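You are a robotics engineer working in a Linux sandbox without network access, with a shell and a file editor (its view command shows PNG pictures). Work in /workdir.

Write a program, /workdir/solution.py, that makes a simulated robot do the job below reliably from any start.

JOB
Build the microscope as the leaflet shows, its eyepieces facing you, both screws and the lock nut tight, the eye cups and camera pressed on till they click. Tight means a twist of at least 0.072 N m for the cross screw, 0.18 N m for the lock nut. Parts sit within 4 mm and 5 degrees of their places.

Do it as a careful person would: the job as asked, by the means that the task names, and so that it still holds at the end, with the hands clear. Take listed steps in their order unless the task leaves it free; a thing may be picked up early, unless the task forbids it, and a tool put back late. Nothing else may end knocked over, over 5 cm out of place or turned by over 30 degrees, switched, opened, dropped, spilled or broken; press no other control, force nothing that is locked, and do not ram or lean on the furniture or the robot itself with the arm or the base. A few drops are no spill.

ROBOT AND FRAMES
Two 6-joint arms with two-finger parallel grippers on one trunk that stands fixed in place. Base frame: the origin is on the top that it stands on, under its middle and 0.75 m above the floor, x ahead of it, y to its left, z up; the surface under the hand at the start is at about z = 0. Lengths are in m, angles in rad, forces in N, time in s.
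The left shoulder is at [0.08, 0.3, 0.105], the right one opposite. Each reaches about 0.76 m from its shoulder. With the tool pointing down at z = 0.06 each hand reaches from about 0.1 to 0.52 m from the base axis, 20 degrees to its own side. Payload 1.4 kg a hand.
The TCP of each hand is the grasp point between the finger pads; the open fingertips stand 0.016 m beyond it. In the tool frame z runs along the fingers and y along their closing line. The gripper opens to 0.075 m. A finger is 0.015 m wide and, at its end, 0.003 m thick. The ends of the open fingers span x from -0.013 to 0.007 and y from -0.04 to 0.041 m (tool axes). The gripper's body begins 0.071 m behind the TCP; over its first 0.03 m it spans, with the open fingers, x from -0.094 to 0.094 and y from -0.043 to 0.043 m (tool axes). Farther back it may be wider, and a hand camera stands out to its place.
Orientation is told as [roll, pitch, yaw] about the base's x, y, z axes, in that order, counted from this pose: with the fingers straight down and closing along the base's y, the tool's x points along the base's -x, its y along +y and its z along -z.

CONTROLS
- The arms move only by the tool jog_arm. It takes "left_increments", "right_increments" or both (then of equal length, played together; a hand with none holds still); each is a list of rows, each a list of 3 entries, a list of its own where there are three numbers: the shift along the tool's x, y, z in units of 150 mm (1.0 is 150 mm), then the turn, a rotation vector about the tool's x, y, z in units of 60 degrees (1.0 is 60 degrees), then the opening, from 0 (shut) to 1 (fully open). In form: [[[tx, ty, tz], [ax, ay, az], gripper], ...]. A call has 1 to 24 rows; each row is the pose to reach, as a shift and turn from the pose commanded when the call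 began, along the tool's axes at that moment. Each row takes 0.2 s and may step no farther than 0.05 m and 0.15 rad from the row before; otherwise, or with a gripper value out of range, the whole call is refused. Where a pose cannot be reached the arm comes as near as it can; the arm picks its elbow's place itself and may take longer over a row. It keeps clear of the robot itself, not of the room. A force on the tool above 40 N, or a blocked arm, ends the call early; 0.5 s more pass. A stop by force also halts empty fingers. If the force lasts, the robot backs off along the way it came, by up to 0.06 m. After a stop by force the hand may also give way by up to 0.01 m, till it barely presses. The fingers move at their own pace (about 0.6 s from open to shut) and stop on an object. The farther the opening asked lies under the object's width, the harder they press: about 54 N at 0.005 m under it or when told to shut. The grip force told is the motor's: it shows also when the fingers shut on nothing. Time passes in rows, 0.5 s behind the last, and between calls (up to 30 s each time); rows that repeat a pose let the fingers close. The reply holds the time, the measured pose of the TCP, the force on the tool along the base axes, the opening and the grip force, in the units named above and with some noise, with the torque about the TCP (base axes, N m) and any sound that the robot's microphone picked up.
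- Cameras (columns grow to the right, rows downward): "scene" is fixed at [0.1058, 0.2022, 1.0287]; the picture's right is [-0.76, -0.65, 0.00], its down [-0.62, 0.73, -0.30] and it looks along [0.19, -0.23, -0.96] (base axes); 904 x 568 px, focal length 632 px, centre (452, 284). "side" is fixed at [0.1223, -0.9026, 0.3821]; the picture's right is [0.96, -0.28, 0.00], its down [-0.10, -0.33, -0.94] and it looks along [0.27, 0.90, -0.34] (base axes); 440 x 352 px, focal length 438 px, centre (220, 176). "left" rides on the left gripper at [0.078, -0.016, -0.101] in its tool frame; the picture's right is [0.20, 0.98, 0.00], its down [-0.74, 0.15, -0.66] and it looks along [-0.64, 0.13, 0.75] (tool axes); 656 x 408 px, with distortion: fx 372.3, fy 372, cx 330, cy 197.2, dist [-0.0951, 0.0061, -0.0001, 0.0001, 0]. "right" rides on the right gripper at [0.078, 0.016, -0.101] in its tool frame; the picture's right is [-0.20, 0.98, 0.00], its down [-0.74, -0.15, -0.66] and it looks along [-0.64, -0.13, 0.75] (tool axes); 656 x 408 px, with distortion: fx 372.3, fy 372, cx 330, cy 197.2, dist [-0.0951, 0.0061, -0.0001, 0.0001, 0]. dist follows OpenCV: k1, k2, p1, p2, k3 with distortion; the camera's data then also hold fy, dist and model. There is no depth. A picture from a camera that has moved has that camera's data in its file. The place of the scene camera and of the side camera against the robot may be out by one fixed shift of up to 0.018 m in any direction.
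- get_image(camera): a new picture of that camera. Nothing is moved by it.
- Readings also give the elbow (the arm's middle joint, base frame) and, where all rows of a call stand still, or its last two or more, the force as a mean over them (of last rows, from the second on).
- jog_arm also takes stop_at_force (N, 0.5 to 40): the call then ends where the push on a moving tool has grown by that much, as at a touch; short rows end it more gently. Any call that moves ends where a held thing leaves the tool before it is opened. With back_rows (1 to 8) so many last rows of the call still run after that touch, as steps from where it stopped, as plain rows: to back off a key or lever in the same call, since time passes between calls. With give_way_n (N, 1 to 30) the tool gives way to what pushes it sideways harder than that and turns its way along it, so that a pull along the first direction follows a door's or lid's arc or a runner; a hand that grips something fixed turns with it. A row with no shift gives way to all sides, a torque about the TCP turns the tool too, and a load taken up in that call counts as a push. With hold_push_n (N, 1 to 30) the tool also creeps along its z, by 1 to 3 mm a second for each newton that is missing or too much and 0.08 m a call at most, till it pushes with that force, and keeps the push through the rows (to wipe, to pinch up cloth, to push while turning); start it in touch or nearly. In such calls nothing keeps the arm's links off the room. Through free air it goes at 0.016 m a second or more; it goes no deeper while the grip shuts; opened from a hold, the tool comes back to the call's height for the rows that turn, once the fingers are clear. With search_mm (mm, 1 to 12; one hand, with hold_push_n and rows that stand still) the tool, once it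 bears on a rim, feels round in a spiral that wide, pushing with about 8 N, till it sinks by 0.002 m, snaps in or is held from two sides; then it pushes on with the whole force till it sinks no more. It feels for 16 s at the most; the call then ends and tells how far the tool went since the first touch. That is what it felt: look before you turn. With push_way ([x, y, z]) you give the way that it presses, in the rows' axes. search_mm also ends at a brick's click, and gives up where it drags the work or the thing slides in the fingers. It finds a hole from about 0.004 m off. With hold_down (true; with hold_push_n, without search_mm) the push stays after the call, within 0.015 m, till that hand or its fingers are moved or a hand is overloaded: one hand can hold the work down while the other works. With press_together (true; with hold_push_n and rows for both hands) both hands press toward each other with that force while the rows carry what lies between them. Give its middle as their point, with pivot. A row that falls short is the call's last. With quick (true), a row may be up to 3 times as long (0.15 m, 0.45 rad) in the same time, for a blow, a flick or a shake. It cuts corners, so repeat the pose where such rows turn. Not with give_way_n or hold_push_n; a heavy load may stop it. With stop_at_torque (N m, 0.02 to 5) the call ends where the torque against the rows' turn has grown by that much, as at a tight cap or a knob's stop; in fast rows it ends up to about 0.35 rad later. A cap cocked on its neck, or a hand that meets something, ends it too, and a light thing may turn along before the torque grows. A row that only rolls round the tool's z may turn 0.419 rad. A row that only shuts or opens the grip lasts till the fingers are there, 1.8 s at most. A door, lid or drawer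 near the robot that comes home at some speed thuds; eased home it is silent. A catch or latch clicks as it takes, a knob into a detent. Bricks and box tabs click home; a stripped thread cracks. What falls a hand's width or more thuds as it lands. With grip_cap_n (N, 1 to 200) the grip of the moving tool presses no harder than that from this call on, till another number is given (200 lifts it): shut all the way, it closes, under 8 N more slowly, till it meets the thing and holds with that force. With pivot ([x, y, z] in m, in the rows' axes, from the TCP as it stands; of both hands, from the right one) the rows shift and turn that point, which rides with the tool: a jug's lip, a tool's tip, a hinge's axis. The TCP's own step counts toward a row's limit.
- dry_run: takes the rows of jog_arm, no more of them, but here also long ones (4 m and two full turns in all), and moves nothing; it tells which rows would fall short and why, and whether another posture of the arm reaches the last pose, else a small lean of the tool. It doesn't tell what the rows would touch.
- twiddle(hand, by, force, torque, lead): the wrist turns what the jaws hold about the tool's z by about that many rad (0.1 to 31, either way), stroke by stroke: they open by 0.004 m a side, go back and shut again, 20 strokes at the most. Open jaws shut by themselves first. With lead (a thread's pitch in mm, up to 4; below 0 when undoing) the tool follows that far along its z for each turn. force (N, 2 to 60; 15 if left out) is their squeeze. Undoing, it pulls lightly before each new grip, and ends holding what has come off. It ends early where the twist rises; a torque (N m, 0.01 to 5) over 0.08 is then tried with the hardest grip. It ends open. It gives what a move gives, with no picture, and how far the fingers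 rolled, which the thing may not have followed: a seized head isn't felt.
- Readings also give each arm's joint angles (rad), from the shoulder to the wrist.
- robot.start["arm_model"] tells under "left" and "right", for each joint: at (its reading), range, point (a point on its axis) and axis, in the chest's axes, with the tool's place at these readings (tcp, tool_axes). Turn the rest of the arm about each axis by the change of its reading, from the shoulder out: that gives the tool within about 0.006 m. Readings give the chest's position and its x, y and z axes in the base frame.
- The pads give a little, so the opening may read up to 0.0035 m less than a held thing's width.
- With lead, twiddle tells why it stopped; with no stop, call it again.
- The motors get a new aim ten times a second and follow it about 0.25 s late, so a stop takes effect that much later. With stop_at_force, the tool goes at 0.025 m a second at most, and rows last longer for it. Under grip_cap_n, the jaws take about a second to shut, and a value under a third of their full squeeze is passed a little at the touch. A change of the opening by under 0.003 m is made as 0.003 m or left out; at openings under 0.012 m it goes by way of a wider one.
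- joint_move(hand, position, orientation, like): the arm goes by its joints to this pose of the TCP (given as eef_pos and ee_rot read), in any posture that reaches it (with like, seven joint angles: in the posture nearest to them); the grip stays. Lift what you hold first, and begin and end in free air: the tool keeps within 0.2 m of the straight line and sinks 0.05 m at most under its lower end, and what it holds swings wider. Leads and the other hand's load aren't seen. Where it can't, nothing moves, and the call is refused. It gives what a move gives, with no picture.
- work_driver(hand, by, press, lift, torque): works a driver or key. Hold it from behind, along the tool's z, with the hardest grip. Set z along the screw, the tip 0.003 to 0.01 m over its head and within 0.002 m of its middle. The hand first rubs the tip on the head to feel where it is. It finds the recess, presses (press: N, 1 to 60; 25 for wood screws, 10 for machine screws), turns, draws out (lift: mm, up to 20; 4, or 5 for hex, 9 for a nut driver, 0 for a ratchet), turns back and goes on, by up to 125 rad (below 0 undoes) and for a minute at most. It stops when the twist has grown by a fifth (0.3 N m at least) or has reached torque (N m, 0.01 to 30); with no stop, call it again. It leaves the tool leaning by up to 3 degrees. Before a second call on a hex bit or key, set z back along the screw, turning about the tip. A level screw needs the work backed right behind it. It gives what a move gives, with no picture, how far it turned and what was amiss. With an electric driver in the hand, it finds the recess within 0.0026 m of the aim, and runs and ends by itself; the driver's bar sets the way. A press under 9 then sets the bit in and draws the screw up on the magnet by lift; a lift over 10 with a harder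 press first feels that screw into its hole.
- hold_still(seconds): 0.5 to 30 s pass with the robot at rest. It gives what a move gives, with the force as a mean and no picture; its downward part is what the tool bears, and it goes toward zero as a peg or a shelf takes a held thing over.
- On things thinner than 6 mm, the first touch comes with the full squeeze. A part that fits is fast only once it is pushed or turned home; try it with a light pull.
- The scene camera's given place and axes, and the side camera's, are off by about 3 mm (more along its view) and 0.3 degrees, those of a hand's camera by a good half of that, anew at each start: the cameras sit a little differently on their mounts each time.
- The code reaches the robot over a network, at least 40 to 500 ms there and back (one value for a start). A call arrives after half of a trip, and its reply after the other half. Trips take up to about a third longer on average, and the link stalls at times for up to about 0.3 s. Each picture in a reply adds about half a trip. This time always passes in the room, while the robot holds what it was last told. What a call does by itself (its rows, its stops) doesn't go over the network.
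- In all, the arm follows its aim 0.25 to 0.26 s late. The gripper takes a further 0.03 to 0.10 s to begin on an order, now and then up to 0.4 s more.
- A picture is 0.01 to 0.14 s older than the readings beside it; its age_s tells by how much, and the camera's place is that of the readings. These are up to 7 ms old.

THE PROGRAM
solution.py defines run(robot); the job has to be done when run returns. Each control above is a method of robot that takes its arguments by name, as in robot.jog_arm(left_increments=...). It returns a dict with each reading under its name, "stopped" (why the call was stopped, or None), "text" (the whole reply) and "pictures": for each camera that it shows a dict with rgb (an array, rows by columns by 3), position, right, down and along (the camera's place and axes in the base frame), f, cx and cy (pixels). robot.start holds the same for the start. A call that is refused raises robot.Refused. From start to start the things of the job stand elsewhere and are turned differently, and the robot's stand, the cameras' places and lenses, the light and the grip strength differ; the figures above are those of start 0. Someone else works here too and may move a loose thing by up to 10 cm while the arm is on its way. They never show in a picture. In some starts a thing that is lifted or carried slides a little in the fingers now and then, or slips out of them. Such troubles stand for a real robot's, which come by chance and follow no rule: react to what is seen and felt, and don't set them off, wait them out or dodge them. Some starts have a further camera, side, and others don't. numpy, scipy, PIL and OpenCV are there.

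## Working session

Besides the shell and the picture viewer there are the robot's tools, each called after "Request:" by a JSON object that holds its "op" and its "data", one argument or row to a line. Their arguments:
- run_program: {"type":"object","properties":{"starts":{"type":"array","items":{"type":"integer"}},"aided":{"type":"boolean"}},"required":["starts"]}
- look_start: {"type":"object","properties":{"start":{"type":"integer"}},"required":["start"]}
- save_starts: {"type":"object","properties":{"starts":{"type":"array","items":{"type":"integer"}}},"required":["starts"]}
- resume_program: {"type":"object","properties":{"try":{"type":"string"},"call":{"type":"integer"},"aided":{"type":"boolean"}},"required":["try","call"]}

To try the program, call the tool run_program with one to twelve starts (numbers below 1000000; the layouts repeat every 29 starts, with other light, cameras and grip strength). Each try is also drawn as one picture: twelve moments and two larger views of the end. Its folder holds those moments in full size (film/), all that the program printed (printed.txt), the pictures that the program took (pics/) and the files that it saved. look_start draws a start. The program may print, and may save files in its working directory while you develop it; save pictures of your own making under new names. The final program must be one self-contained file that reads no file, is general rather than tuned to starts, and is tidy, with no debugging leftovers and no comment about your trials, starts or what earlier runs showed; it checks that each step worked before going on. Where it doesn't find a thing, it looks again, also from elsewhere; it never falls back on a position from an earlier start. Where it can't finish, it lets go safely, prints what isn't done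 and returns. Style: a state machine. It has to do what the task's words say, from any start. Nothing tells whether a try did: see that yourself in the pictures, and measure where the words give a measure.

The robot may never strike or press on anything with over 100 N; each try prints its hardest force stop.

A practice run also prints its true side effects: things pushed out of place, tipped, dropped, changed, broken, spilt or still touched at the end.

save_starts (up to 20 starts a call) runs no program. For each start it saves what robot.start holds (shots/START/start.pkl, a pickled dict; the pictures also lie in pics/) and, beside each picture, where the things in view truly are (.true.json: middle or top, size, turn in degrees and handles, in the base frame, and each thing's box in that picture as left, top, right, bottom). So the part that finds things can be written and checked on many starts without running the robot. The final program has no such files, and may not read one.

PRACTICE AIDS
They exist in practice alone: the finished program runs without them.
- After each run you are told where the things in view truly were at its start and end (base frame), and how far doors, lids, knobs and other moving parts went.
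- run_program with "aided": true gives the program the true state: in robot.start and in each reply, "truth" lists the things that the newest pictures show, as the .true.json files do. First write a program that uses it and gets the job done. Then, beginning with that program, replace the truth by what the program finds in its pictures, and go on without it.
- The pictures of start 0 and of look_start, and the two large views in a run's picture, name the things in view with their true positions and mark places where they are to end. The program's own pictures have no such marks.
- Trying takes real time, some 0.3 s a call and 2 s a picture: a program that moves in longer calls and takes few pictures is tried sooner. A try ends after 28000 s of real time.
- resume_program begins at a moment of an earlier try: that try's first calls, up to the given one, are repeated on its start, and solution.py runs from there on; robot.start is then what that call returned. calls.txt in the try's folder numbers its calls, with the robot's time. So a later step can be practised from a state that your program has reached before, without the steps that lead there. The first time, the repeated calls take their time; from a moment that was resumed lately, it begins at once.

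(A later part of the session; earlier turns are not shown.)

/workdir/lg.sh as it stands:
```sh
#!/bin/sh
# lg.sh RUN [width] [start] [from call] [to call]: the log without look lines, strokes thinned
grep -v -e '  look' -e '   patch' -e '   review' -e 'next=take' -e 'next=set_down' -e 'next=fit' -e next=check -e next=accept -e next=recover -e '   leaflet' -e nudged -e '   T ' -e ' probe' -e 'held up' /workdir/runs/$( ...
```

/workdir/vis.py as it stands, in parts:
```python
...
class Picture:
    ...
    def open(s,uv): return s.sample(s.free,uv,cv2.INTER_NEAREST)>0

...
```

View /workdir/v/a.png

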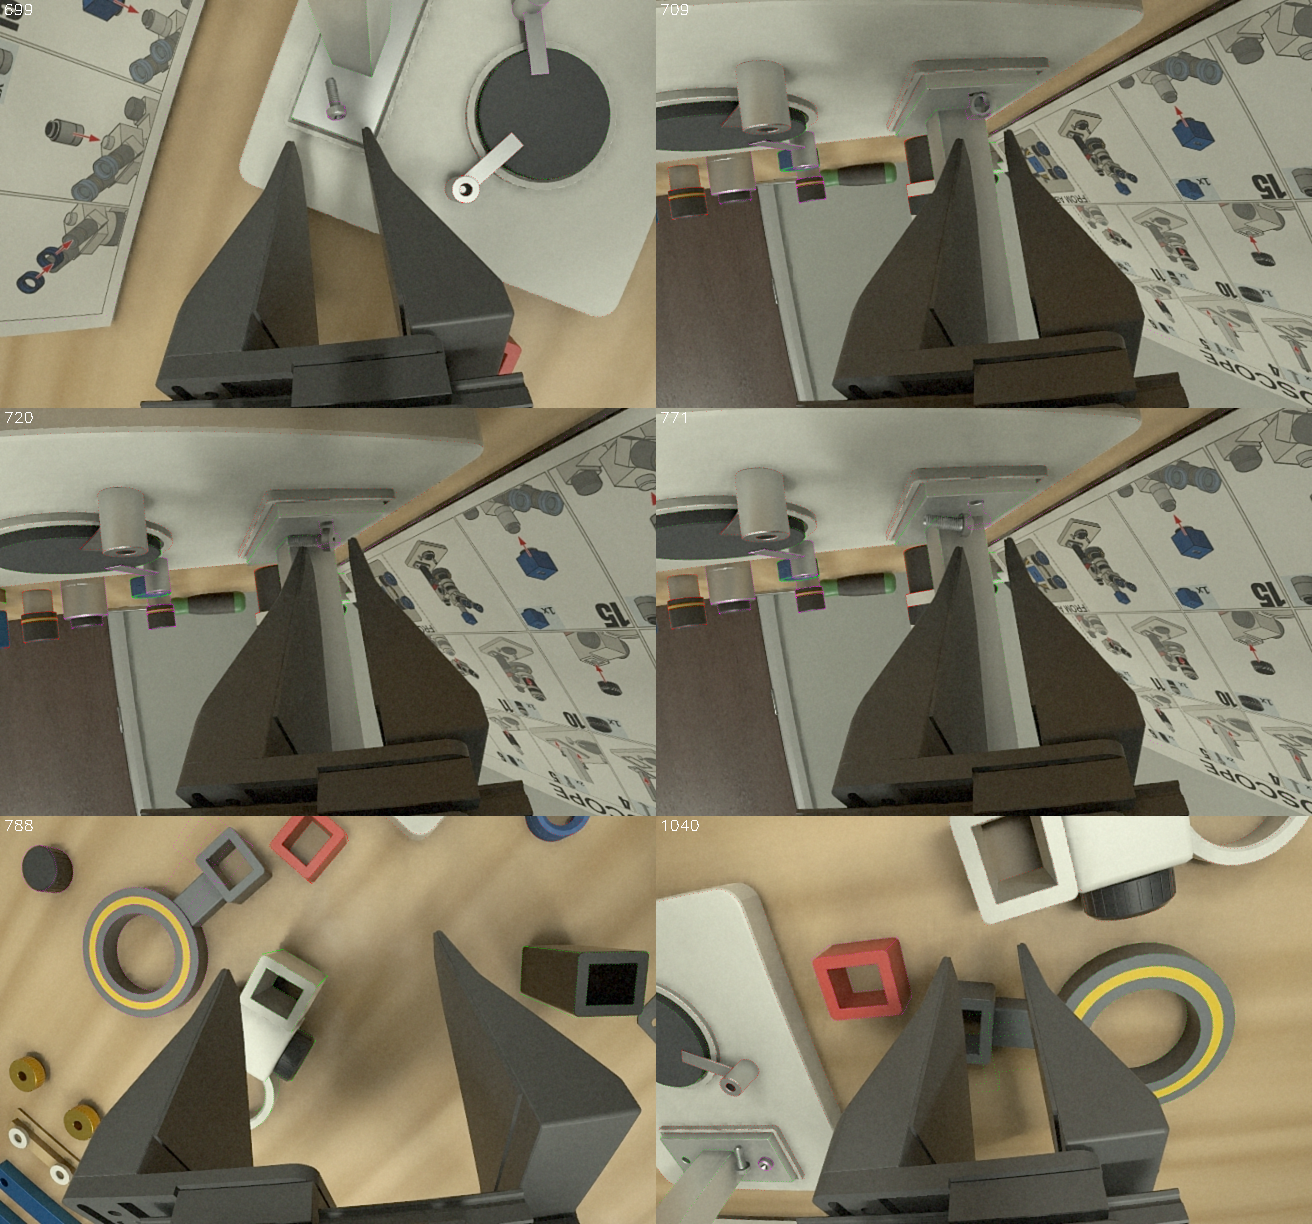

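```bash
cd /workdir && awk '$1>=699 && $1<=720' runs/083_start1042/log.txt | grep -v "  look" | cut -c1-200; echo; awk '$1>=487 && $1<=503' runs/082_start1024/log.txt | grep -v "  look" | cut -c1-200; sed -n '709,717p' runs/083_start1042/calls.txt | cut -c1-200; python3 - <<'E'
import glob,re,collections
# misses by height, hand and flip
for f in sorted(glob.glob('runs/08*_start*/log.txt')):
    L=[l for l in open(f) if '  stroke' in l or 'missed' in l or 'screw next=turn' in l or 'nut next=turn' in l]
    out=''
    for l in L:
        if 'next=turn' in l: out+=' | ' ; nut='nut' in l; k=0
        elif 'stroke' in l: k+=1; h=float(l.split()[2])
        elif not nut and k<40: out+='%d@%.1f%s '%(k,h,'' if 'False' in l else 'T')
    print(f[5:18],out[:170])
E
```

```text
699 result 0.8483 10.35 [-0.8 -0.9 4.7|0.2 -0.3 0.0] [0.7 0.8 1.5|2.0 2.0 0.1]
699 == checkpoint left screw next=turn t=1051 cpu=126
712   stroke 5 0.0078 [-5.4 -4.3 -0.4] [-0.04 -0.02 0.05] [0.2 1.3 1.5|0.1 -0.5 -0.1]
714   stroke 4.928 0.0078 [1.8 1.6 0.5] [-0.04 0.03 0.03] [0.7 1.7 1.7|0.0 2.7 -0.1]
716   stroke 4.856 0.0028 [-4.7 -3 0.2] [-0.03 0.02 0.06] [-1.1 0.0 3.5|0.3 2.5 0.0]
717   missed False [-2.36 -0.615 0.32] None

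487 seen [2.4 1.0 -6.3|0.0 -1.4 0.3] [1.5 0.4 4.3] 10
490 == checkpoint right screw next=check t=938 cpu=130
491 result 0.5923 9.732 [-0.0 -0.3 4.7|0.2 0.1 -0.0] [1.4 0.8 0.6|1.9 2.0 0.1]
491 == checkpoint right screw next=turn t=938 cpu=131
500   stroke 5 0 [-10.1 -13.7 8.3] [1.61 -1.45 0.39] [-2.4 3.9 -0.4|-1.6 0.3 -0.7]
501   missed False [0.49 -4.17 -2.47] None
709 1069.8 s jog_arm
710 1070.8 s jog_arm
711 1072.7 s jog_arm
712 1074.8 s jog_arm
713 1077.3 s jog_arm
714 1079.4 s jog_arm
715 1081.5 s jog_arm
716 1083.6 s jog_arm
717 1085.7 s jog_arm
080_start59/l  |  |  | 
080_start61/l  |  |  | 
080_start62/l  |  |  | 
080_start65/l  |  |  | 
080_start68/l  |  |  | 
080_start70/l  |  |  | 
080_start73/l  |  |  | 
080_start74/l  |  | 31@0.1T  | 
080_start77/l  |  |  | 
080_start79/l  |  |  | 
080_start80/l  |  | 34@0.0 36@0.0T  | 
080_start81/l  |  | 4@4.5 5@4.5  | 
081_start68/l 
082_start1015  |  |  | 
082_start1017  |  |  | 
082_start1020  |  |  | 
082_start1021  |  |  | 
082_start1023  | 13@2.7 26@0.4 30@0.0 33@0.0 34@0.0 35@0.0 37@0.0 39@0.0  |  |  | 
082_start1024  |  | 1@5.0 2@5.0 3@5.0 4@5.0 5@5.0 6@5.0 7@5.0 8@5.0 9@5.0 10@5.0  | 1@4.7 2@4.7 3@4.7 4@4.7 5@4.7 6@4.7 7@4.7 8@4.7 9@4.7 10@4.7  | 1@4.5 2@4.5 3@4.5 4@4.5 5@4.5 6@4.5 
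082_start1026  |  | 36@3.1  | 
082_start1028  |  |  | 
082_start1029  | 26@0.2  | 23@3.8  | 
082_start1032 
082_start1033  |  |  | 
082_start1035  |  |  | 
083_start1016  |  |  | 
083_start1018  |  |  | 
083_start1019  |  | 18@2.0 28@0.5 32@0.1 34@0.1 35@0.1 36@0.1  | 
083_start1022  |  |  | 
083_start1024  |  |  | 
083_start1025  |  |  | 
083_start1032  |  |  | 
083_start1039 
083_start1040  | 36@0.0  |  | 
083_start1041  | 32@0.0 34@0.0 36@0.0  |  | 
083_start1042  | 3@4.9 4@4.9 5@4.9 6@4.9 7@4.9  | 
083_start1043  |  |  | 
```

```bash
cd /workdir && ./lg.sh 83 190 1022 1600 1840 | grep -v -e "next=plan" -e "next=fetch" | head -110
```

```text
1601   sought binocular head 0.5824 0.6249 [0.0 0.0 0.0|0.0 0.0 0.0]
1601 hover [0.3 0.1 13.3|0.1 -0.0 0.2] [0.3 0.2 0.2|0.2 0.3 0.5] [2.2 -0.6 2]
1603 seen [-0.2 0.1 -8.0|0.1 0.5 0.5] [1.4 -0.2 2.6] 7.25
1605 seen [-0.1 -0.0 -9.3|-0.3 0.0 -0.0] [0.1 -1.2 9] 2.5
1609   sought binocular head 0.6709 0.6862 [0.0 0.0 0.0|0.0 0.0 0.0]
1609 result 0.708 119.4 [-0.1 0.6 0.3|0.8 0.4 0.0] [0.5 0.6 0.5|0.6 0.5 0.1]
1609 errand camera camera False r c0.5 l27 w40 h110^ z36 r c0.5 l27 w40 h30^ z36 [0.31 -0.46]
1617 grip camera 0.0415 [0.3 0.0 -0.8|0.2 -0.1 -0.3]
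1620 load camera [-0.1 -0.0 0.7|0.0 0.0 0.0]
1621 put camera [-0.1 0.5 -0.5|-0.1 -0.0 0.2]
1625 errand camera camera True r c0.5 l39 w40 h30 z34 r c1.6 l39 w40 h1 z34 b1.1 [0.351 -0.295]
1639 grip camera 0.0412 [-0.4 -0.2 -1.2|-0.1 -0.3 -0.2]
1642 load camera 0.6973 [0.9 0.2 0.8|0.1 -0.0 0.1]
1650 hover [0.3 -0.3 9.3|-0.2 0.0 -0.2] [0.4 0.4 0.3|0.3 0.3 0.6] [2 0 2.2]
1652 seen [0.1 -0.7 -7.6|-0.6 -0.0 -3.4] [3.1 -0.5 4.2] 4.75
1654 seen [-0.3 -0.4 -7.5|-0.1 -0.4 3.2] [1 0.9 3.6] 5
1659 result 0.8967 99.02 [-0.2 0.5 0.9|3.2 0.3 2.6] [1.2 1.2 1.0|0.6 0.5 1.8]
1659 == camera next=straighten t=2996 cpu=221
1663   sought camera 0.4325 0.6901 [-1.7 1.7 0.9|0.3 0.2 5.3]
1663 result 0.6994 109.8 [-0.5 0.3 0.1|0.0 -0.3 1.7] [0.3 0.3 0.3|0.2 0.2 0.3]
1663 straighten binocular head [-0.5 0.3 0.1|0.0 -0.3 1.7] False
1664 result 0.6258 43.65 [-2.1 1.8 2.2|3.7 0.7 7.4] [0.5 0.7 0.5|0.4 0.3 0.9]
1664 == camera next=press t=3005 cpu=222
1664 pressing r c0.4 l51 w40 h9 z33 0.09985
1670   sought camera 0.2617 0.4406 [0.0 0.0 0.0|0.0 0.0 0.0]
1673 pressed 5 [-2.0 2.3 2.0|4.0 0.8 7.3] [0.144 0.0071 0.00962] [7.6 0.976 0.517] [0 0.1 10]
1674    ! heard: snap
1675 pressed 9 [-2.0 2.3 2.0|4.0 0.8 7.3] [0.127 -0.1 0.00712] [13.1 1.51 0.886] [-1.2 -0.7 16.8]
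1678 result 0.5027 57.89 [-2.1 2.5 3.9|3.9 0.8 6.7] [0.7 0.8 0.5|0.3 0.3 1.6]
1682 result 0.7559 84.54 [-0.6 2.0 1.2|4.1 1.8 6.0] [0.7 0.8 0.6|0.5 0.7 0.7]
1682 TROUBLE the camera is not home
1682 errand camera camera True r c0.4 l39 w40 h9 z34 r c1.6 l39 w40 h1 z34 b1.1 [0.351 -0.295]
1694 grip camera 0.0418 [-0.5 0.1 0.3|0.2 0.3 0.1]
1697 load camera 0.8242 [1.3 0.7 3.2|3.0 -2.5 1.5]
1715 hover [0.2 1.2 11.2|0.2 0.1 -0.0] [0.9 0.7 0.6|0.3 0.3 0.6] [-2.4 0.1 -5.2]
1717 seen [-0.5 6.0 -6.9|1.1 0.3 0.0] [2.9 -1.5 2.2] 4.75
1718 wiggled
1719 seen [-0.3 5.9 -11.5|0.4 0.5 -0.4] [2.6 0.6 0.4] 4.75
1728 hover [-0.0 0.3 10.6|0.0 -0.0 0.3] [3.8 3.4 3.1|0.9 0.8 4.9] [-1.4 0.3 -5.8]
1730 seen [-0.4 6.4 -11.5|0.6 0.2 -1.3] [-1.1 -0.4 -4] 4.75
1731 wiggled
1732 seen [-0.4 6.5 -11.8|1.0 0.3 -1.1] [3 -1.5 2.9] 4.75
1739 hover [0.9 0.1 9.8|0.2 -0.1 0.2] [2.6 2.5 2.2|0.9 0.7 5.9] [0.6 0.2 1.6]
1741 seen [-1.7 -1.1 -7.2|0.2 0.8 1.6] [0.4 0.7 4.4] 4.75
1743 seen [-0.7 6.8 -11.9|0.6 0.3 1.3] [-1.7 -0.3 -1.5] 5
1758 hover [-0.7 0.3 10.7|-0.0 -0.1 0.1] [3.5 3.1 2.7|0.9 0.8 7.5] [-0.8 0.1 -5.6]
1760 seen [-0.2 -2.9 -6.1|-0.2 -0.3 -1.7] [1.8 -0.1 3.8] 4.75
1762 seen [-0.6 6.6 -11.8|0.3 0.2 1.0] [-2.2 1.4 0] 5
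1771 hover [-0.1 1.0 10.3|0.2 0.0 -0.1] [3.6 3.3 2.9|1.0 0.8 3.7] [-0.3 -0.8 -4.2]
1773 seen [-0.4 6.4 -11.5|0.4 0.0 -0.8] [0.9 -0.7 5.2] 4.75
1774 wiggled
1775 seen [-0.3 7.0 -12.2|0.3 0.0 -1.7] [1.6 0.3 2.8] 4.75
1798 hover [-0.2 -0.9 11.8|0.5 -0.1 -0.0] [2.9 2.6 2.3|0.9 0.7 3.6] [-0.9 -0.1 -4.5]
1800 seen [-2.1 -2.8 -6.0|0.7 0.6 0.1] [-0.3 0 5.2] 4.75
1802 seen [0.4 6.3 -11.0|1.1 0.2 -6.7] [-0.2 0.2 3.2] 5
1811 hover [0.2 0.1 10.8|0.1 -0.0 -0.5] [1.5 2.2 1.6|0.8 0.6 3.4] [3.3 -0.2 3.9]
1813 TROUBLE the camera does not go in
1815 load camera [-0.0 -0.0 0.0|-0.0 0.0 0.0]
1819    ! stopped in row 4 (right hand): the force on the tool passed its limit at 41 N (the readings are from after the stop)
1819 put camera [-0.2 24.9 31.3|7.8 -0.4 -1.5]
1820 TROUBLE the camera does not come down on the table
1823 load camera [-1.3 -0.7 -2.6|-0.1 3.2 -0.1]
1825    ! stopped in row 1 (right hand): the force on the tool passed its limit at 45 N (the readings are from after the stop)
1826 put camera [14.0 27.9 27.9|10.0 -3.5 0.8]
1827 TROUBLE the camera does not come down on the table
1829   sought stage clip 0.2865 0.2852 [0.0 0.0 0.0|0.0 0.0 0.0]
1829   sought camera 0.0585 0.6312 [0.4 -17.0 4.8|-28.2 0.2 -0.8]
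1829 load camera [-1.3 -0.3 -4.9|0.8 20.9 1.9]
1833 put camera [-0.2 9.2 13.3|-14.3 0.0 -0.4]
1834 TROUBLE the camera does not come down on the table
1834 TROUBLE the right arm does not reach
1834 TROUBLE the right arm does not reach
1834 TROUBLE the right arm does not reach
1834 TROUBLE the right arm does not reach
1834 TROUBLE the right arm does not reach
1834 TROUBLE the right arm does not reach
1834 TROUBLE the right arm does not reach
1834 == camera next=give_up t=3239 cpu=366
1838 == camera next=report t=3279 cpu=385
1838 == camera next=None t=3279 cpu=385
```

```bash
cd /workdir && (./lg.sh 83 170 1043 1370 1460 | grep -v -e "next=plan" -e "next=fetch" | head -34; echo; ./lg.sh 83 170 1041 1280 1335 | grep -v -e "next=plan" -e "next=fetch" | head -22; echo; ./lg.sh 83 170 1019 1555 1590 | grep -v -e "next=plan" -e "next=fetch" | head -22; echo;  ./lg.sh 83 170 1040 1385 1410 | grep -v -e "next=plan" -e "next=fetch" | head -12)
```

```text
1378 grip camera 0.0413 [-1.2 0.4 0.0|-0.1 -0.1 0.2]
1382 load camera 0.6631 [1.2 0.2 0.0|0.2 -0.1 0.1]
1387 hover [-0.3 0.0 10.3|-0.1 0.1 -0.1] [0.4 0.5 0.3|0.3 0.3 0.5] [0.8 0.5 1.6]
1389 seen [-0.5 -0.5 -7.6|-0.6 -0.1 0.9] [1.1 0.2 4.4] 4.75
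1391 seen [-0.4 -0.7 -6.4|0.5 -0.0 -0.6] [-0.6 0 5.9] 5
1396 result 0.878 99.31 [-0.5 1.5 0.9|4.6 0.5 -0.3] [1.2 1.2 1.1|0.6 0.5 1.8]
1400 result 0.7467 124.2 [0.5 2.0 1.7|4.1 0.4 -0.3] [0.3 1.0 0.6|0.5 0.4 0.5]
1400 TROUBLE the camera is not home
1400 errand camera camera True r c0.4 l39 w40 h-2 z34 r c1.7 l39 w40 h-3 z34 b1.2 [0.37 -0.363]
1413 grip camera 0.0413 [0.2 0.4 0.7|-0.2 -0.3 0.1]
1416 load camera 0.7975 [-0.4 0.0 1.0|1.7 -1.2 1.4]
1433 hover [1.1 0.7 10.3|0.1 -0.3 -0.3] [0.6 0.4 0.3|0.2 0.3 0.8] [-2 0.8 -4.7]
1435 seen [0.2 1.7 -4.8|0.8 -0.1 -0.2] [-0.6 0.1 7.9] 4.75
1437 seen [0.3 2.4 -5.2|1.5 0.1 -0.7] [-0.3 0.1 6.1] 5
1442 result 0.8223 99.61 [-0.1 -0.9 0.3|1.1 0.6 1.0] [1.2 1.3 1.0|0.8 0.6 2.7]
1442 == camera next=straighten t=2270 cpu=188
1446 result 0.6868 114.8 [-0.2 0.3 -0.1|0.2 -0.3 -0.8] [0.2 0.2 0.3|0.2 0.2 0.2]
1446 straighten binocular head [-0.2 0.3 -0.1|0.2 -0.3 -0.8] False
1447 result 0.4688 34.8 [-0.9 -0.3 0.9|1.1 0.9 1.4] [0.6 0.7 0.6|0.6 0.4 0.8]
1447 == camera next=press t=2277 cpu=189
1447 pressing r c0.4 l51 w40 h-1 z33 0.07083
1458 pressed 5 [-0.4 -0.1 0.6|0.5 0.7 1.6] [-0.00362 0.12 0.000585] [8.46 -1.61 0.113] [-0.1 0.2 8]
1459    ! heard: snap
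1460 pressed 9 [-0.4 -0.1 0.6|0.5 0.7 1.6] [-0.0253 -0.0401 -0.000576] [14.6 -0.227 0.208] [-0.6 1.3 14.7]

1290 hover [0.9 0.2 10.3|-0.1 0.0 0.4] [0.5 0.3 0.4|0.4 0.3 0.5] [1.7 0.7 1.2]
1292 seen [2.4 -0.1 -5.8|0.2 0.3 -0.1] [-1.1 0.7 3.5] 5.25
1294 seen [2.3 -0.2 -6.7|-0.3 -0.3 -0.4] [-4.8 -1.3 0.6] 3.4
1298 result 0.7495 186.4 [0.2 -0.2 1.4|1.3 -3.8 -0.0] [0.6 0.4 0.8|1.4 1.5 0.1]
1302 result 0.7748 194.8 [-1.1 -0.7 3.9|6.1 -8.7 0.1] [0.4 0.3 0.5|0.9 0.7 0.2]
1302 TROUBLE the right eye cup is not home
1302 errand right eye cup eye cup True r c0.6 l20 w34 h21 z18 r c1.0 l20 w34 h35^ z18 b0.4 [0.33 -0.115]
1311 grip eye cup 0.0331 [-0.0 -0.3 0.7|-0.1 0.4 0.0]
1314 load eye cup 0.8139 [0.2 0.0 -0.7|-0.0 -0.7 -0.0]
1318 hover [-0.0 0.1 10.5|0.1 0.6 0.1] [0.2 0.2 0.3|0.4 0.4 0.5] [-0.5 1.1 1.3]
1320 seen [-0.2 -0.2 -6.0|0.0 0.5 0.6] [-2.1 0.2 -3.4] 5.25
1322 seen [0.4 -0.4 -6.0|0.0 -0.5 0.1] [-3 -0.4 5.5] 3.4
1326 result 0.8793 143.3 [-0.1 -0.4 1.7|-0.5 -1.1 0.0] [0.4 0.4 0.6|1.4 1.5 0.1]
1326 == right eye cup next=press t=2195 cpu=185
1326 pressing r c0.6 l0 w34 h4 z19 0.3541
1334    ! heard: snap
1335 pressed 5 [-0.1 0.3 1.4|-1.1 0.1 0.0] [0.0813 -0.48 0.0417] [-0.298 2.9 -0.0546] [-6.3 -2.4 12.4]

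1557 hover [-0.2 0.3 10.5|-0.0 0.1 0.2] [0.3 0.3 0.3|0.4 0.3 0.4] [0.4 1.4 1.5]
1559 seen [0.2 1.6 -3.8|0.5 0.6 -1.0] [-1.3 0.2 6.6] 4.75
1561 seen [0.1 2.3 -4.0|1.4 1.1 -0.2] [-3.5 1.4 7.6] 5
1566 result 0.7366 134.6 [0.9 -1.8 -0.3|-0.8 0.7 -1.8] [0.4 0.8 0.5|0.5 0.5 1.8]
1566 == camera next=press t=2776 cpu=220
1566 pressing r c0.5 l64 w40 h-3 z32 0.2122
1575 pressed 5 [0.9 -0.8 -0.3|-0.4 0.5 -2.6] [0.418 0.349 0.0016] [4.52 3.8 0.0173] [0.2 0.4 10.9]
1576    ! heard: snap
1577   sought camera 0.2308 0.6408 [0.2 0.1 -0.1|0.2 -0.3 -26.8]
1577 pressed 9 [1.2 -0.6 -0.5|-0.3 0.1 -29.5] [0.606 -0.565 -0.000148] [8.38 4.12 0.0254] [-0.1 -1 17.6]
1578 TROUBLE the right arm does not reach
1579 result 0.7649 27.36 [1.2 -0.6 -0.5|-0.3 0.1 -29.8] [0.4 0.6 0.3|0.4 0.3 2.2]
1579 == None next=straighten t=2792 cpu=221
1583   sought camera 0.2285 0.7534 [-0.1 -0.0 0.0|-0.0 0.1 30.5]
1583 result 0.7535 118.1 [-0.1 -0.0 0.0|0.0 0.2 0.6] [0.2 0.2 0.2|0.3 0.2 0.5]
1583 straighten camera [-0.1 -0.0 0.0|0.0 0.2 0.6] False
1583 == None next=finish t=2801 cpu=222
1584 == None next=report t=2807 cpu=222
1584 == None next=None t=2807 cpu=222

1386 pressed 9 [-0.1 0.4 1.7|0.6 0.7 -0.0] [0.0726 -0.711 0.149] [-6.86 4.26 -7.22] [-3.4 -1 3.4]
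1397 pressed 5 [-0.0 0.4 1.7|0.6 0.6 -0.0] [0.0323 0.299 0.00321] [3.63 -0.587 3.63] [-1.8 -0.4 2.3]
1399 pressed 9 [-0.0 0.4 1.6|0.6 0.6 -0.0] [0.239 -0.0876 0.244] [3.4 1.7 3.19] [-8.5 -1.4 11.4]
1401 pressed 13 [-0.0 0.4 1.6|0.6 0.6 -0.0] [-0.0638 0.97 -0.155] [3.39 1.9 3.15] [-13.3 -4.2 14.8]
1402    ! stopped in row 5 (right hand): the force on the tool passed its limit at 44 N (the readings are from after the stop)
1403 pressed 17 [-0.0 0.4 1.6|0.6 0.6 -0.0] [0.0391 0.71 -0.0293] [4.35 2.48 4.04] [-8.8 -1.5 12.2]
1405   sought binocular head 0.1654 0.4848 [0.0 0.0 0.0|0.0 0.0 0.0]
1408   sought binocular head 0.1828 0.5314 [0.0 0.0 0.0|0.0 0.0 0.0]
```

```bash
cd /workdir && (./lg.sh 83 170 1025 1150 1235 | grep -v -e "next=plan" -e "next=fetch" | head -34; echo; ./lg.sh 83 170 1025 1345 1375 | grep -v -e "next=plan" -e "next=fetch" | head -14; echo; ./lg.sh 83 170 1022 770 860 | grep -v -e "next=plan" -e "next=fetch" | head -26; echo;  ./lg.sh 83 250 1018 1135 1140 | grep -v -e "next=plan" -e "next=fetch" | head -12)
```

```text
1154   firm True 0.031 [-1.4 -1.4 -0.5] [-0.09 -0.04 0.42] [1.2 -1.7 0.7|-0.9 0.1 -1.8]
1157   firm True 0.031 [-2.7 -2.7 -0.5] [0.08 -0.11 0.45] [-2.8 -0.4 2.2|-0.8 -0.9 -1.4]
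1159 == zoom barrel next=stage t=2059 cpu=139
1159 errand zoom barrel zoom barrel False r c0.3 l33 w58 h-30 z82 r c0.3 l33 w58 h-45 z82 [0.41 -0.6]
1170 grip zoom barrel 0.0565 [-0.6 -0.1 0.8|0.0 -0.1 -0.2]
1173 load zoom barrel [0.4 -0.1 -1.3|-0.1 0.5 0.1]
1175 put zoom barrel [0.1 0.4 0.1|-0.1 0.4 -0.0]
1179 == zoom barrel next=stage t=2089 cpu=143
1179 errand zoom barrel zoom barrel True r c0.7 l57 w58 h30^ z82 r c1.7 l57 w58 h-57^ z82 b0.8 [0.353 -0.298]
1191 grip zoom barrel 0.0573 [0.7 0.3 -0.5|0.2 0.1 -0.5]
1197 load zoom barrel 0.7221 [-0.5 0.0 0.4|0.2 -0.1 0.3]
1203 hover [-0.1 0.2 46.7|-0.0 0.4 0.0] [0.4 0.4 0.4|0.3 0.3 0.6] [0.8 1.7 -1.8]
1205 seen [2.4 -0.3 -2.9|-0.2 -0.4 1.1] [-0.9 5.2 3.4] 41.25
1207 slid [1.2 0.5 37.3|-1.3 5.1 1.3] [-3.8 4.3 11.1]
1211 TROUBLE the zoom barrel does not go in
1214 load zoom barrel [0.0 0.0 -0.0|0.0 0.1 0.0]
1216 put zoom barrel [1.7 1.4 0.8|0.3 -0.3 -0.2]
1220 == zoom barrel next=stage t=2155 cpu=152
1220 errand zoom barrel zoom barrel True r c0.3 l27 w58 h-45 z83 r c1.8 l27 w58 h2 z83 b1.4 [0.353 -0.297]
1231 grip zoom barrel 0.0571 [0.8 -0.4 -0.2|0.0 0.2 0.2]
1233    ! stopped in row 5 (right hand): the held thing left the tool
1233 TROUBLE the zoom barrel is not in its place

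1345   sought binocular head 0.1519 0.6409 [0.5 0.4 0.3|-0.5 0.4 -7.4]
1350   sought binocular head 0.1583 0.6651 [0.0 -0.1 -0.2|0.7 -0.4 -8.6]
1356 hover [0.1 -0.1 22.6|-0.3 0.0 -0.1] [0.5 0.6 0.4|0.3 0.3 0.5] [-4.1 3.1 6.9]
1358   sought binocular head 0.1066 0.5955 [0.0 0.0 0.0|-0.2 0.1 -30.8]
1358 seen [-25.1 -23.0 -4.7|16.7 -10.3 24.0] [-0.4 1.5 1.5] 17.25
1360 TROUBLE the right arm does not reach
1363   sought eyepiece 0.4677 0.5522 [0.0 0.0 0.0|0.0 0.0 0.0]
1363 load eyepiece [0.0 -0.0 -0.0|-0.0 0.0 0.0]
1365 put eyepiece [-1.6 -0.5 6.4|0.0 -0.3 0.2]
1366 TROUBLE the eyepiece does not come down on the table
1368   sought eyepiece 0.4914 0.6282 [0.0 0.0 0.0|0.0 0.0 0.0]
1368 load eyepiece [-0.0 -0.0 0.0|0.0 -0.0 -0.0]
1370 put eyepiece [-2.0 0.1 6.4|0.6 -0.3 -0.2]
1374 == left eyepiece next=straighten t=2358 cpu=181

783 grip ring lamp 0.0354 [-0.9 -0.1 -0.5|-0.2 -0.1 -0.2]
787   sought ring lamp 0.1956 0.7169 [-0.1 -0.8 -0.3|6.5 -0.1 -0.1]
787 load ring lamp [-1.7 -0.2 2.4|-0.1 6.6 0.2]
790 put ring lamp [0.8 0.3 -0.6|-0.0 -0.2 -0.4]
792 TROUBLE the right arm does not reach
792 errand ring lamp ring lamp True r c0.7 l45 w36 h120 z19 r c4.8 l45 w36 h0 z19 b2.0 [0.426 -0.296]
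805 grip ring lamp 0.0354 [0.2 0.1 0.2|-0.4 0.3 0.1]
809 load ring lamp 0.8961 [-0.1 0.1 -0.2|0.1 -0.3 -0.2]
820 hover [-0.1 0.3 90.5|0.0 0.0 -0.2] [0.2 0.6 0.5|0.2 0.1 0.3] [1.3 1 -1.3]
822 seen [0.3 1.2 -7.9|0.0 0.3 -0.0] [1.8 1.2 -0.4] 84.75
824 slid [0.4 2.2 51.7|0.8 0.3 -0.2] [-4.3 1.2 4]
826 slid [0.0 -1.9 26.0|-0.8 0.5 0.0] [-1.6 1.1 3]
828 slid [-0.1 -2.0 11.0|-0.6 0.6 0.4] [-0.7 1.3 3.2]
830 slid [-0.3 -1.5 4.1|-0.5 1.0 1.0] [-3.2 0.7 6.1]
832 slid [-0.3 -1.2 2.8|-0.3 1.1 1.4] [-3 2.2 8.7]
834 rocked [-0.2 -5.1 -9.2|-2.8 0.5 1.2] [-4 -1.6 8.9]
836 slid [-1.0 -3.6 -6.7|-3.1 1.2 1.6] [2.5 0.1 -8.1]
840 result 0.8394 303.2 [-0.0 1.2 3.8|1.0 0.3 0.2] [0.3 0.4 0.3|0.3 0.2 0.6]
844 result 0.8541 528.6 [0.0 0.5 4.2|1.1 0.2 0.0] [0.3 0.3 0.4|0.3 0.2 0.4]
844 TROUBLE the ring lamp is not home
844 errand ring lamp ring lamp True r c0.5 l45 w36 h-0 z19 r c4.8 l45 w36 h-1 z19 b2.0 [0.426 -0.296]
858 grip ring lamp 0.0354 [0.2 -0.1 1.1|-0.6 0.1 -0.2]

1137 grip eye cup 0.0313 [0.2 -0.6 0.7|-0.4 0.1 0.3]
1139    ! stopped in row 16 (right hand): the held thing left the tool
1139 TROUBLE the right arm was stopped on its way
```

```bash
cd /workdir; df -h /workdir | tail -1; ls runs | tail -15; wc -l src/*.py; cat src/o_job.py
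```

```text
/dev/vda        252G   47G   35G  58% /
082_start1032
082_start1033
082_start1035
083_start1016
083_start1018
083_start1019
083_start1022
083_start1024
083_start1025
083_start1032
083_start1039
083_start1040
083_start1041
083_start1042
083_start1043
   129 src/a_geom.py
   187 src/b_shape.py
   229 src/c_parts.py
   216 src/d_picture.py
   127 src/e_kin.py
   184 src/f_belief.py
   307 src/g_world.py
   289 src/h_find.py
   178 src/h_space.py
   428 src/i_plan.py
   172 src/j_arm.py
   330 src/k_hands.py
   262 src/l_fit.py
   156 src/m_turn.py
    96 src/n_base.py
   279 src/o_job.py
  3569 total
from n_base import *
# ---------------------------------------------------------------------------------------------
# The job, as a state machine. Each state is a method that gives the next one.

SHADING_STEP, HEAD_STEP = (next(step for step in STEPS if step.kind is kind) for kind in (LAMP, HEAD))


class Job:
    MOST_TROUBLES, MOST_ERRANDS, MOST_TRIES = 12, 25, 4

    def __init__(self, robot):
        self.robot, self.hands = robot, Hands(robot)
        self.world = self.hands.world
        self.built, self.tries, self.undone = {"base": self.world.base}, collections.Counter(), []
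        self.errand = self.trouble = None
        self.troubles = self.errands = 0
        self.state = self.survey

    @property
    def step(self):
        return next((step for step in STEPS if step.name not in self.built), None)

    @property
    def carrier(self):
        return self.built[self.step.carrier]

    @property
    def parts(self):
        """The things that may serve for the step in hand."""
        return [thing for thing in self.world.things if thing.kind is self.step.kind and thing not in self.built.values()]

    @property
    def fitted(self):
        """The part that has been put in its place but not yet accepted."""
        return next((thing for thing in self.parts if thing.known and thing.parent is self.carrier), None)

    @property
    def askew(self):
        """The first step whose part may have spun out of line."""
        for step in STEPS:
            thing = self.built.get(step.name)
            if step.spins and thing and self.tries["straightening", step.name] < self.MOST_TRIES:
                if abs(step.offset(thing)[5]) + math.sqrt(thing.doubt(thing.parent)[5, 5]) > 3 * DEG:
                    return step
        return None

    @property
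    def missed(self):
        """A part that may have been moved or knocked off, as pictures have lacked it."""
        tops = [t for t in self.built.values() if t.kind in (CLIP, CUP, CAMERA) and self.tries["verifying", t] < 1]
        return next((thing for thing in self.world.movable() + tops if thing.misses > 1 and thing.known), None)

    def step_of(self, thing):
        return next((step for step in STEPS if thing and self.built.get(step.name) is thing), None)

    def run(self):
        while self.state:
            try:
                self.state = self.state()
            except (Trouble, self.robot.Refused) as trouble:
                note("TROUBLE", trouble)
                self.trouble, self.troubles = trouble, self.troubles + getattr(trouble, "weight", 1)
                self.state = self.recover if self.troubles < self.MOST_TROUBLES else self.give_up
            checkpoint(self)

    def survey(self):
        self.hands.survey()
        return self.plan

    def plan(self):
        world, step = self.world, self.step
        self.need([world.base])
        if self.missed:
            return self.verify
        if step is FACING_STEP and not self.fitted and world.askance() and self.errands < self.MOST_ERRANDS:
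            return self.face
        if self.askew:
            return self.straighten
        if step is None:
            return self.finish
        if self.fitted:
            return self.check
        return self.stage if step.kind in (COLUMN, LONG, BARREL) else self.fetch

    def verify(self):
        """Looks for a missed part. A built one counts as come off only if it turns up on the table."""
        thing, step = self.missed, self.step_of(self.missed)
        self.tries["verifying", thing] += 1
        if step is None:
            if not self.hands.finds_in_place(thing):
                raise Lost(thing)
        elif not self.hands.finds_in_seat(thing, step, self.built[step.carrier]):
            if self.hands.finds_on_table(thing, step, self.built[step.carrier]):
                del self.built[step.name]
        thing.misses = 0
        return self.plan

    def stage(self):
        """Before the microscope grows, brings in the parts that would be out of reach in their turn."""
        for thing in sorted(self.world.movable(), key=lambda thing: self.tries["staging", thing]):
            if thing not in self.parts and self.tries["staging", thing] < 3 * self.MOST_TRIES and not stays_in_reach(self.world, thing):
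                self.errand = rescue(self.world, thing)
                self.tries["staging", thing] += 1 if self.errand else self.MOST_TRIES
                note("errand staging", thing.kind.name, self.errand and (self.errand.thing.kind.name, desc(self.errand.pick), desc(self.errand.goal), self.errand.goal.T[:2, 3]))
                if self.errand:
                    return self.take
                self.hands.search_at(0.75 * thing.T[:3, 3] + 0.25 * ROOT["right"], 0.26)
                return self.plan
        return self.fetch

    def fetch(self):
        self.need(self.parts)
        errand = (self.step.thread and self.tries["clearing"] < self.MOST_TRIES
                  and Turning(self.hands, self.step, self.carrier, self.parts[0]).clearing())
        self.tries["clearing"] += bool(errand)
        return self.start(errand or Fetching(self.world, self.step, self.carrier).errand(self.errands < 3))

    def need(self, things):
        if not any(thing.known for thing in things):
            self.hands.find(things[:1], things[0].T[:2, 3])
            if not things[0].known:
                raise Stuck("no %s is found" % things[0].kind.name)

    def start(self, errand):
        self.errand, self.errands = errand, self.errands + 1
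        if errand is None or self.errands > self.MOST_ERRANDS:
            raise Stuck("there is no way to get at the %s" % self.step.name)
        note("errand", self.step.name, errand.thing.kind.name, errand.fits, desc(errand.pick), desc(errand.goal), errand.goal.T[:2, 3])
        return self.take

    def face(self):
        """Turns the base to face the robot, once the parts round it are cleared away."""
        facing = Facing(self.hands, self.built["column"])
        errand = facing.clearing()
        if errand:
            return self.start(errand)
        self.errands += 1
        facing.stroke()
        if self.world.askance():
            return self.plan
        self.errands = self.troubles = 0
        self.tries["facing"] += 1
        return self.face if self.world.askance(8) and self.tries["facing"] < 3 else self.plan

    def take(self):
        if self.errand.pick.grip.pull is not None:
            self.hands.draw_in(self.errand.thing, self.errand.pick)
            return self.plan
        self.hands.pick(self.errand.thing, self.errand.pick)
        return self.fit if self.errand.fits else self.set_down

    def set_down(self):
        self.hands.put(self.errand.goal)
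        return self.plan

    def fit(self):
        fitting = Fitting(self.hands, self.step, self.carrier, self.errand.goal)
        fitting.insert()
        fitting.let_go()
        self.trouble = None
        return self.check

    def check(self):
        """Looks whether the part sits in its place. One that doesn't is taken off and fitted anew."""
        step, thing = self.step, self.fitted
        self.hands.examine(thing, step)
        if self.askew:
            return self.straighten
        if not step.is_home(thing):
            thing.loosen(loosely(thing.shape, 1 * MM, np.array([2, 2, 0.1])))
            self.hands.examine(thing, step, 2)
        if not step.is_home(thing):
            thing.rise = (self.carrier.T @ step.seat)[:3, 2] * (max(step.depth - step.offset(thing)[2], 0) + HOVER)
            thing.attach(None)
            raise Trouble("the %s is not home" % step.name)
        if step.clicks and not self.world.clicked:
            return self.press
        return self.turn if step.thread else self.accept

    def press(self):
        step, thing = self.step, self.fitted
        self.tries["pressing", step.name] += 1
        if self.tries["pressing", step.name] > self.MOST_TRIES:
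            self.undone.append("the click of the " + step.name)
            return self.accept
        Pressing(self.hands, step, thing).run()
        HEAD_STEP.seat_in_belief(self.carrier)
        thing.loosen(spread(0.7 * MM, 0.1))
        return self.check

    def turn(self):
        Turning(self.hands, self.step, self.carrier, self.fitted).run(self.trouble is not None)
        return self.accept

    def accept(self):
        step, thing = self.step, self.fitted
        step.seat_in_belief(thing)
        self.built[step.name], self.trouble, self.troubles, self.errands = thing, None, 0, 0
        self.world.refused.clear()
        self.world.thudded = False
        self.tries.clear()
        for other in self.built.values() if self.step is SHADING_STEP else ():
            other.loosen(other.spin())
        return self.plan

    def straighten(self):
        step = self.askew
        thing = self.built[step.name]
        self.tries["straightening", step.name] += 1
        self.hands.examine(thing, step, 1)
        stance = abs(step.offset(thing)[5]) > 2 * DEG and turning_stance(self.world, thing, -step.offset(thing)[5])
        note("straighten", step.name, step.offset(thing), stance and desc(stance))
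        if stance:
            self.hands.seize(thing, stance)
            fitting = Fitting(self.hands, step, self.built[step.carrier], stance)
            fitting.straighten()
            fitting.let_go()
            self.hands.examine(thing, step, 1)
            step.seat_in_belief(thing)
        return self.plan

    def recover(self):
        if isinstance(self.trouble, Lost):
            self.seek(self.trouble.thing)
        elif isinstance(self.trouble, Stuck):
            self.world.refused.clear()
            self.doubt_parts()
            self.hands.look_round()
        self.empty_hands()
        return self.plan

    def doubt_parts(self):
        for thing in self.parts if self.step else ():
            if thing.known and thing.loose and not self.hands.finds_in_place(thing):
                self.hands.forget(thing)

    def seek(self, thing):
        if thing not in self.built.values() or len(self.built) == 1:
            over_seat = thing.parent and thing in self.parts and norm((inv(self.carrier.T @ self.step.seat) @ thing.T)[:2, 3]) < 0.02
            self.hands.forget(thing)
            if not (over_seat and self.hands.finds_in_seat(thing, self.step, self.carrier)):
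                self.hands.find([thing], thing.T[:2, 3])

    def empty_hands(self):
        """Puts a held part back where it came from; a built one is let go where it is."""
        for arm in self.hands.arms.values():
            step = self.step_of(arm.held)
            if step:
                arm.held.attach(self.built[step.carrier])
                arm.grip(min(arm.tool.width + 7 * MM, FULL))
            elif arm.held:
                self.hands.put_away(arm, self.errand.pick)

    def give_up(self):
        for action in (self.empty_hands, self.hands.lower_and_open, self.hands.park_both):
            with contextlib.suppress(Trouble, self.robot.Refused):
                action()
        print("Stopped because %s." % self.trouble)
        return self.report

    def finish(self):
        self.hands.park_both()
        return self.report

    def report(self):
        for step in STEPS:
            if step.name not in self.built:
                self.undone.append("the " + step.name)
            elif step.spins and abs(step.offset(self.built[step.name])[5]) > 5 * DEG:
                self.undone.append("the heading of the " + step.name)
        print("Not done: %s." % ", ".join(self.undone) if self.undone else "The microscope is built.")


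def run(robot):
    Job(robot).run()


def checkpoint(job):
    pass
```

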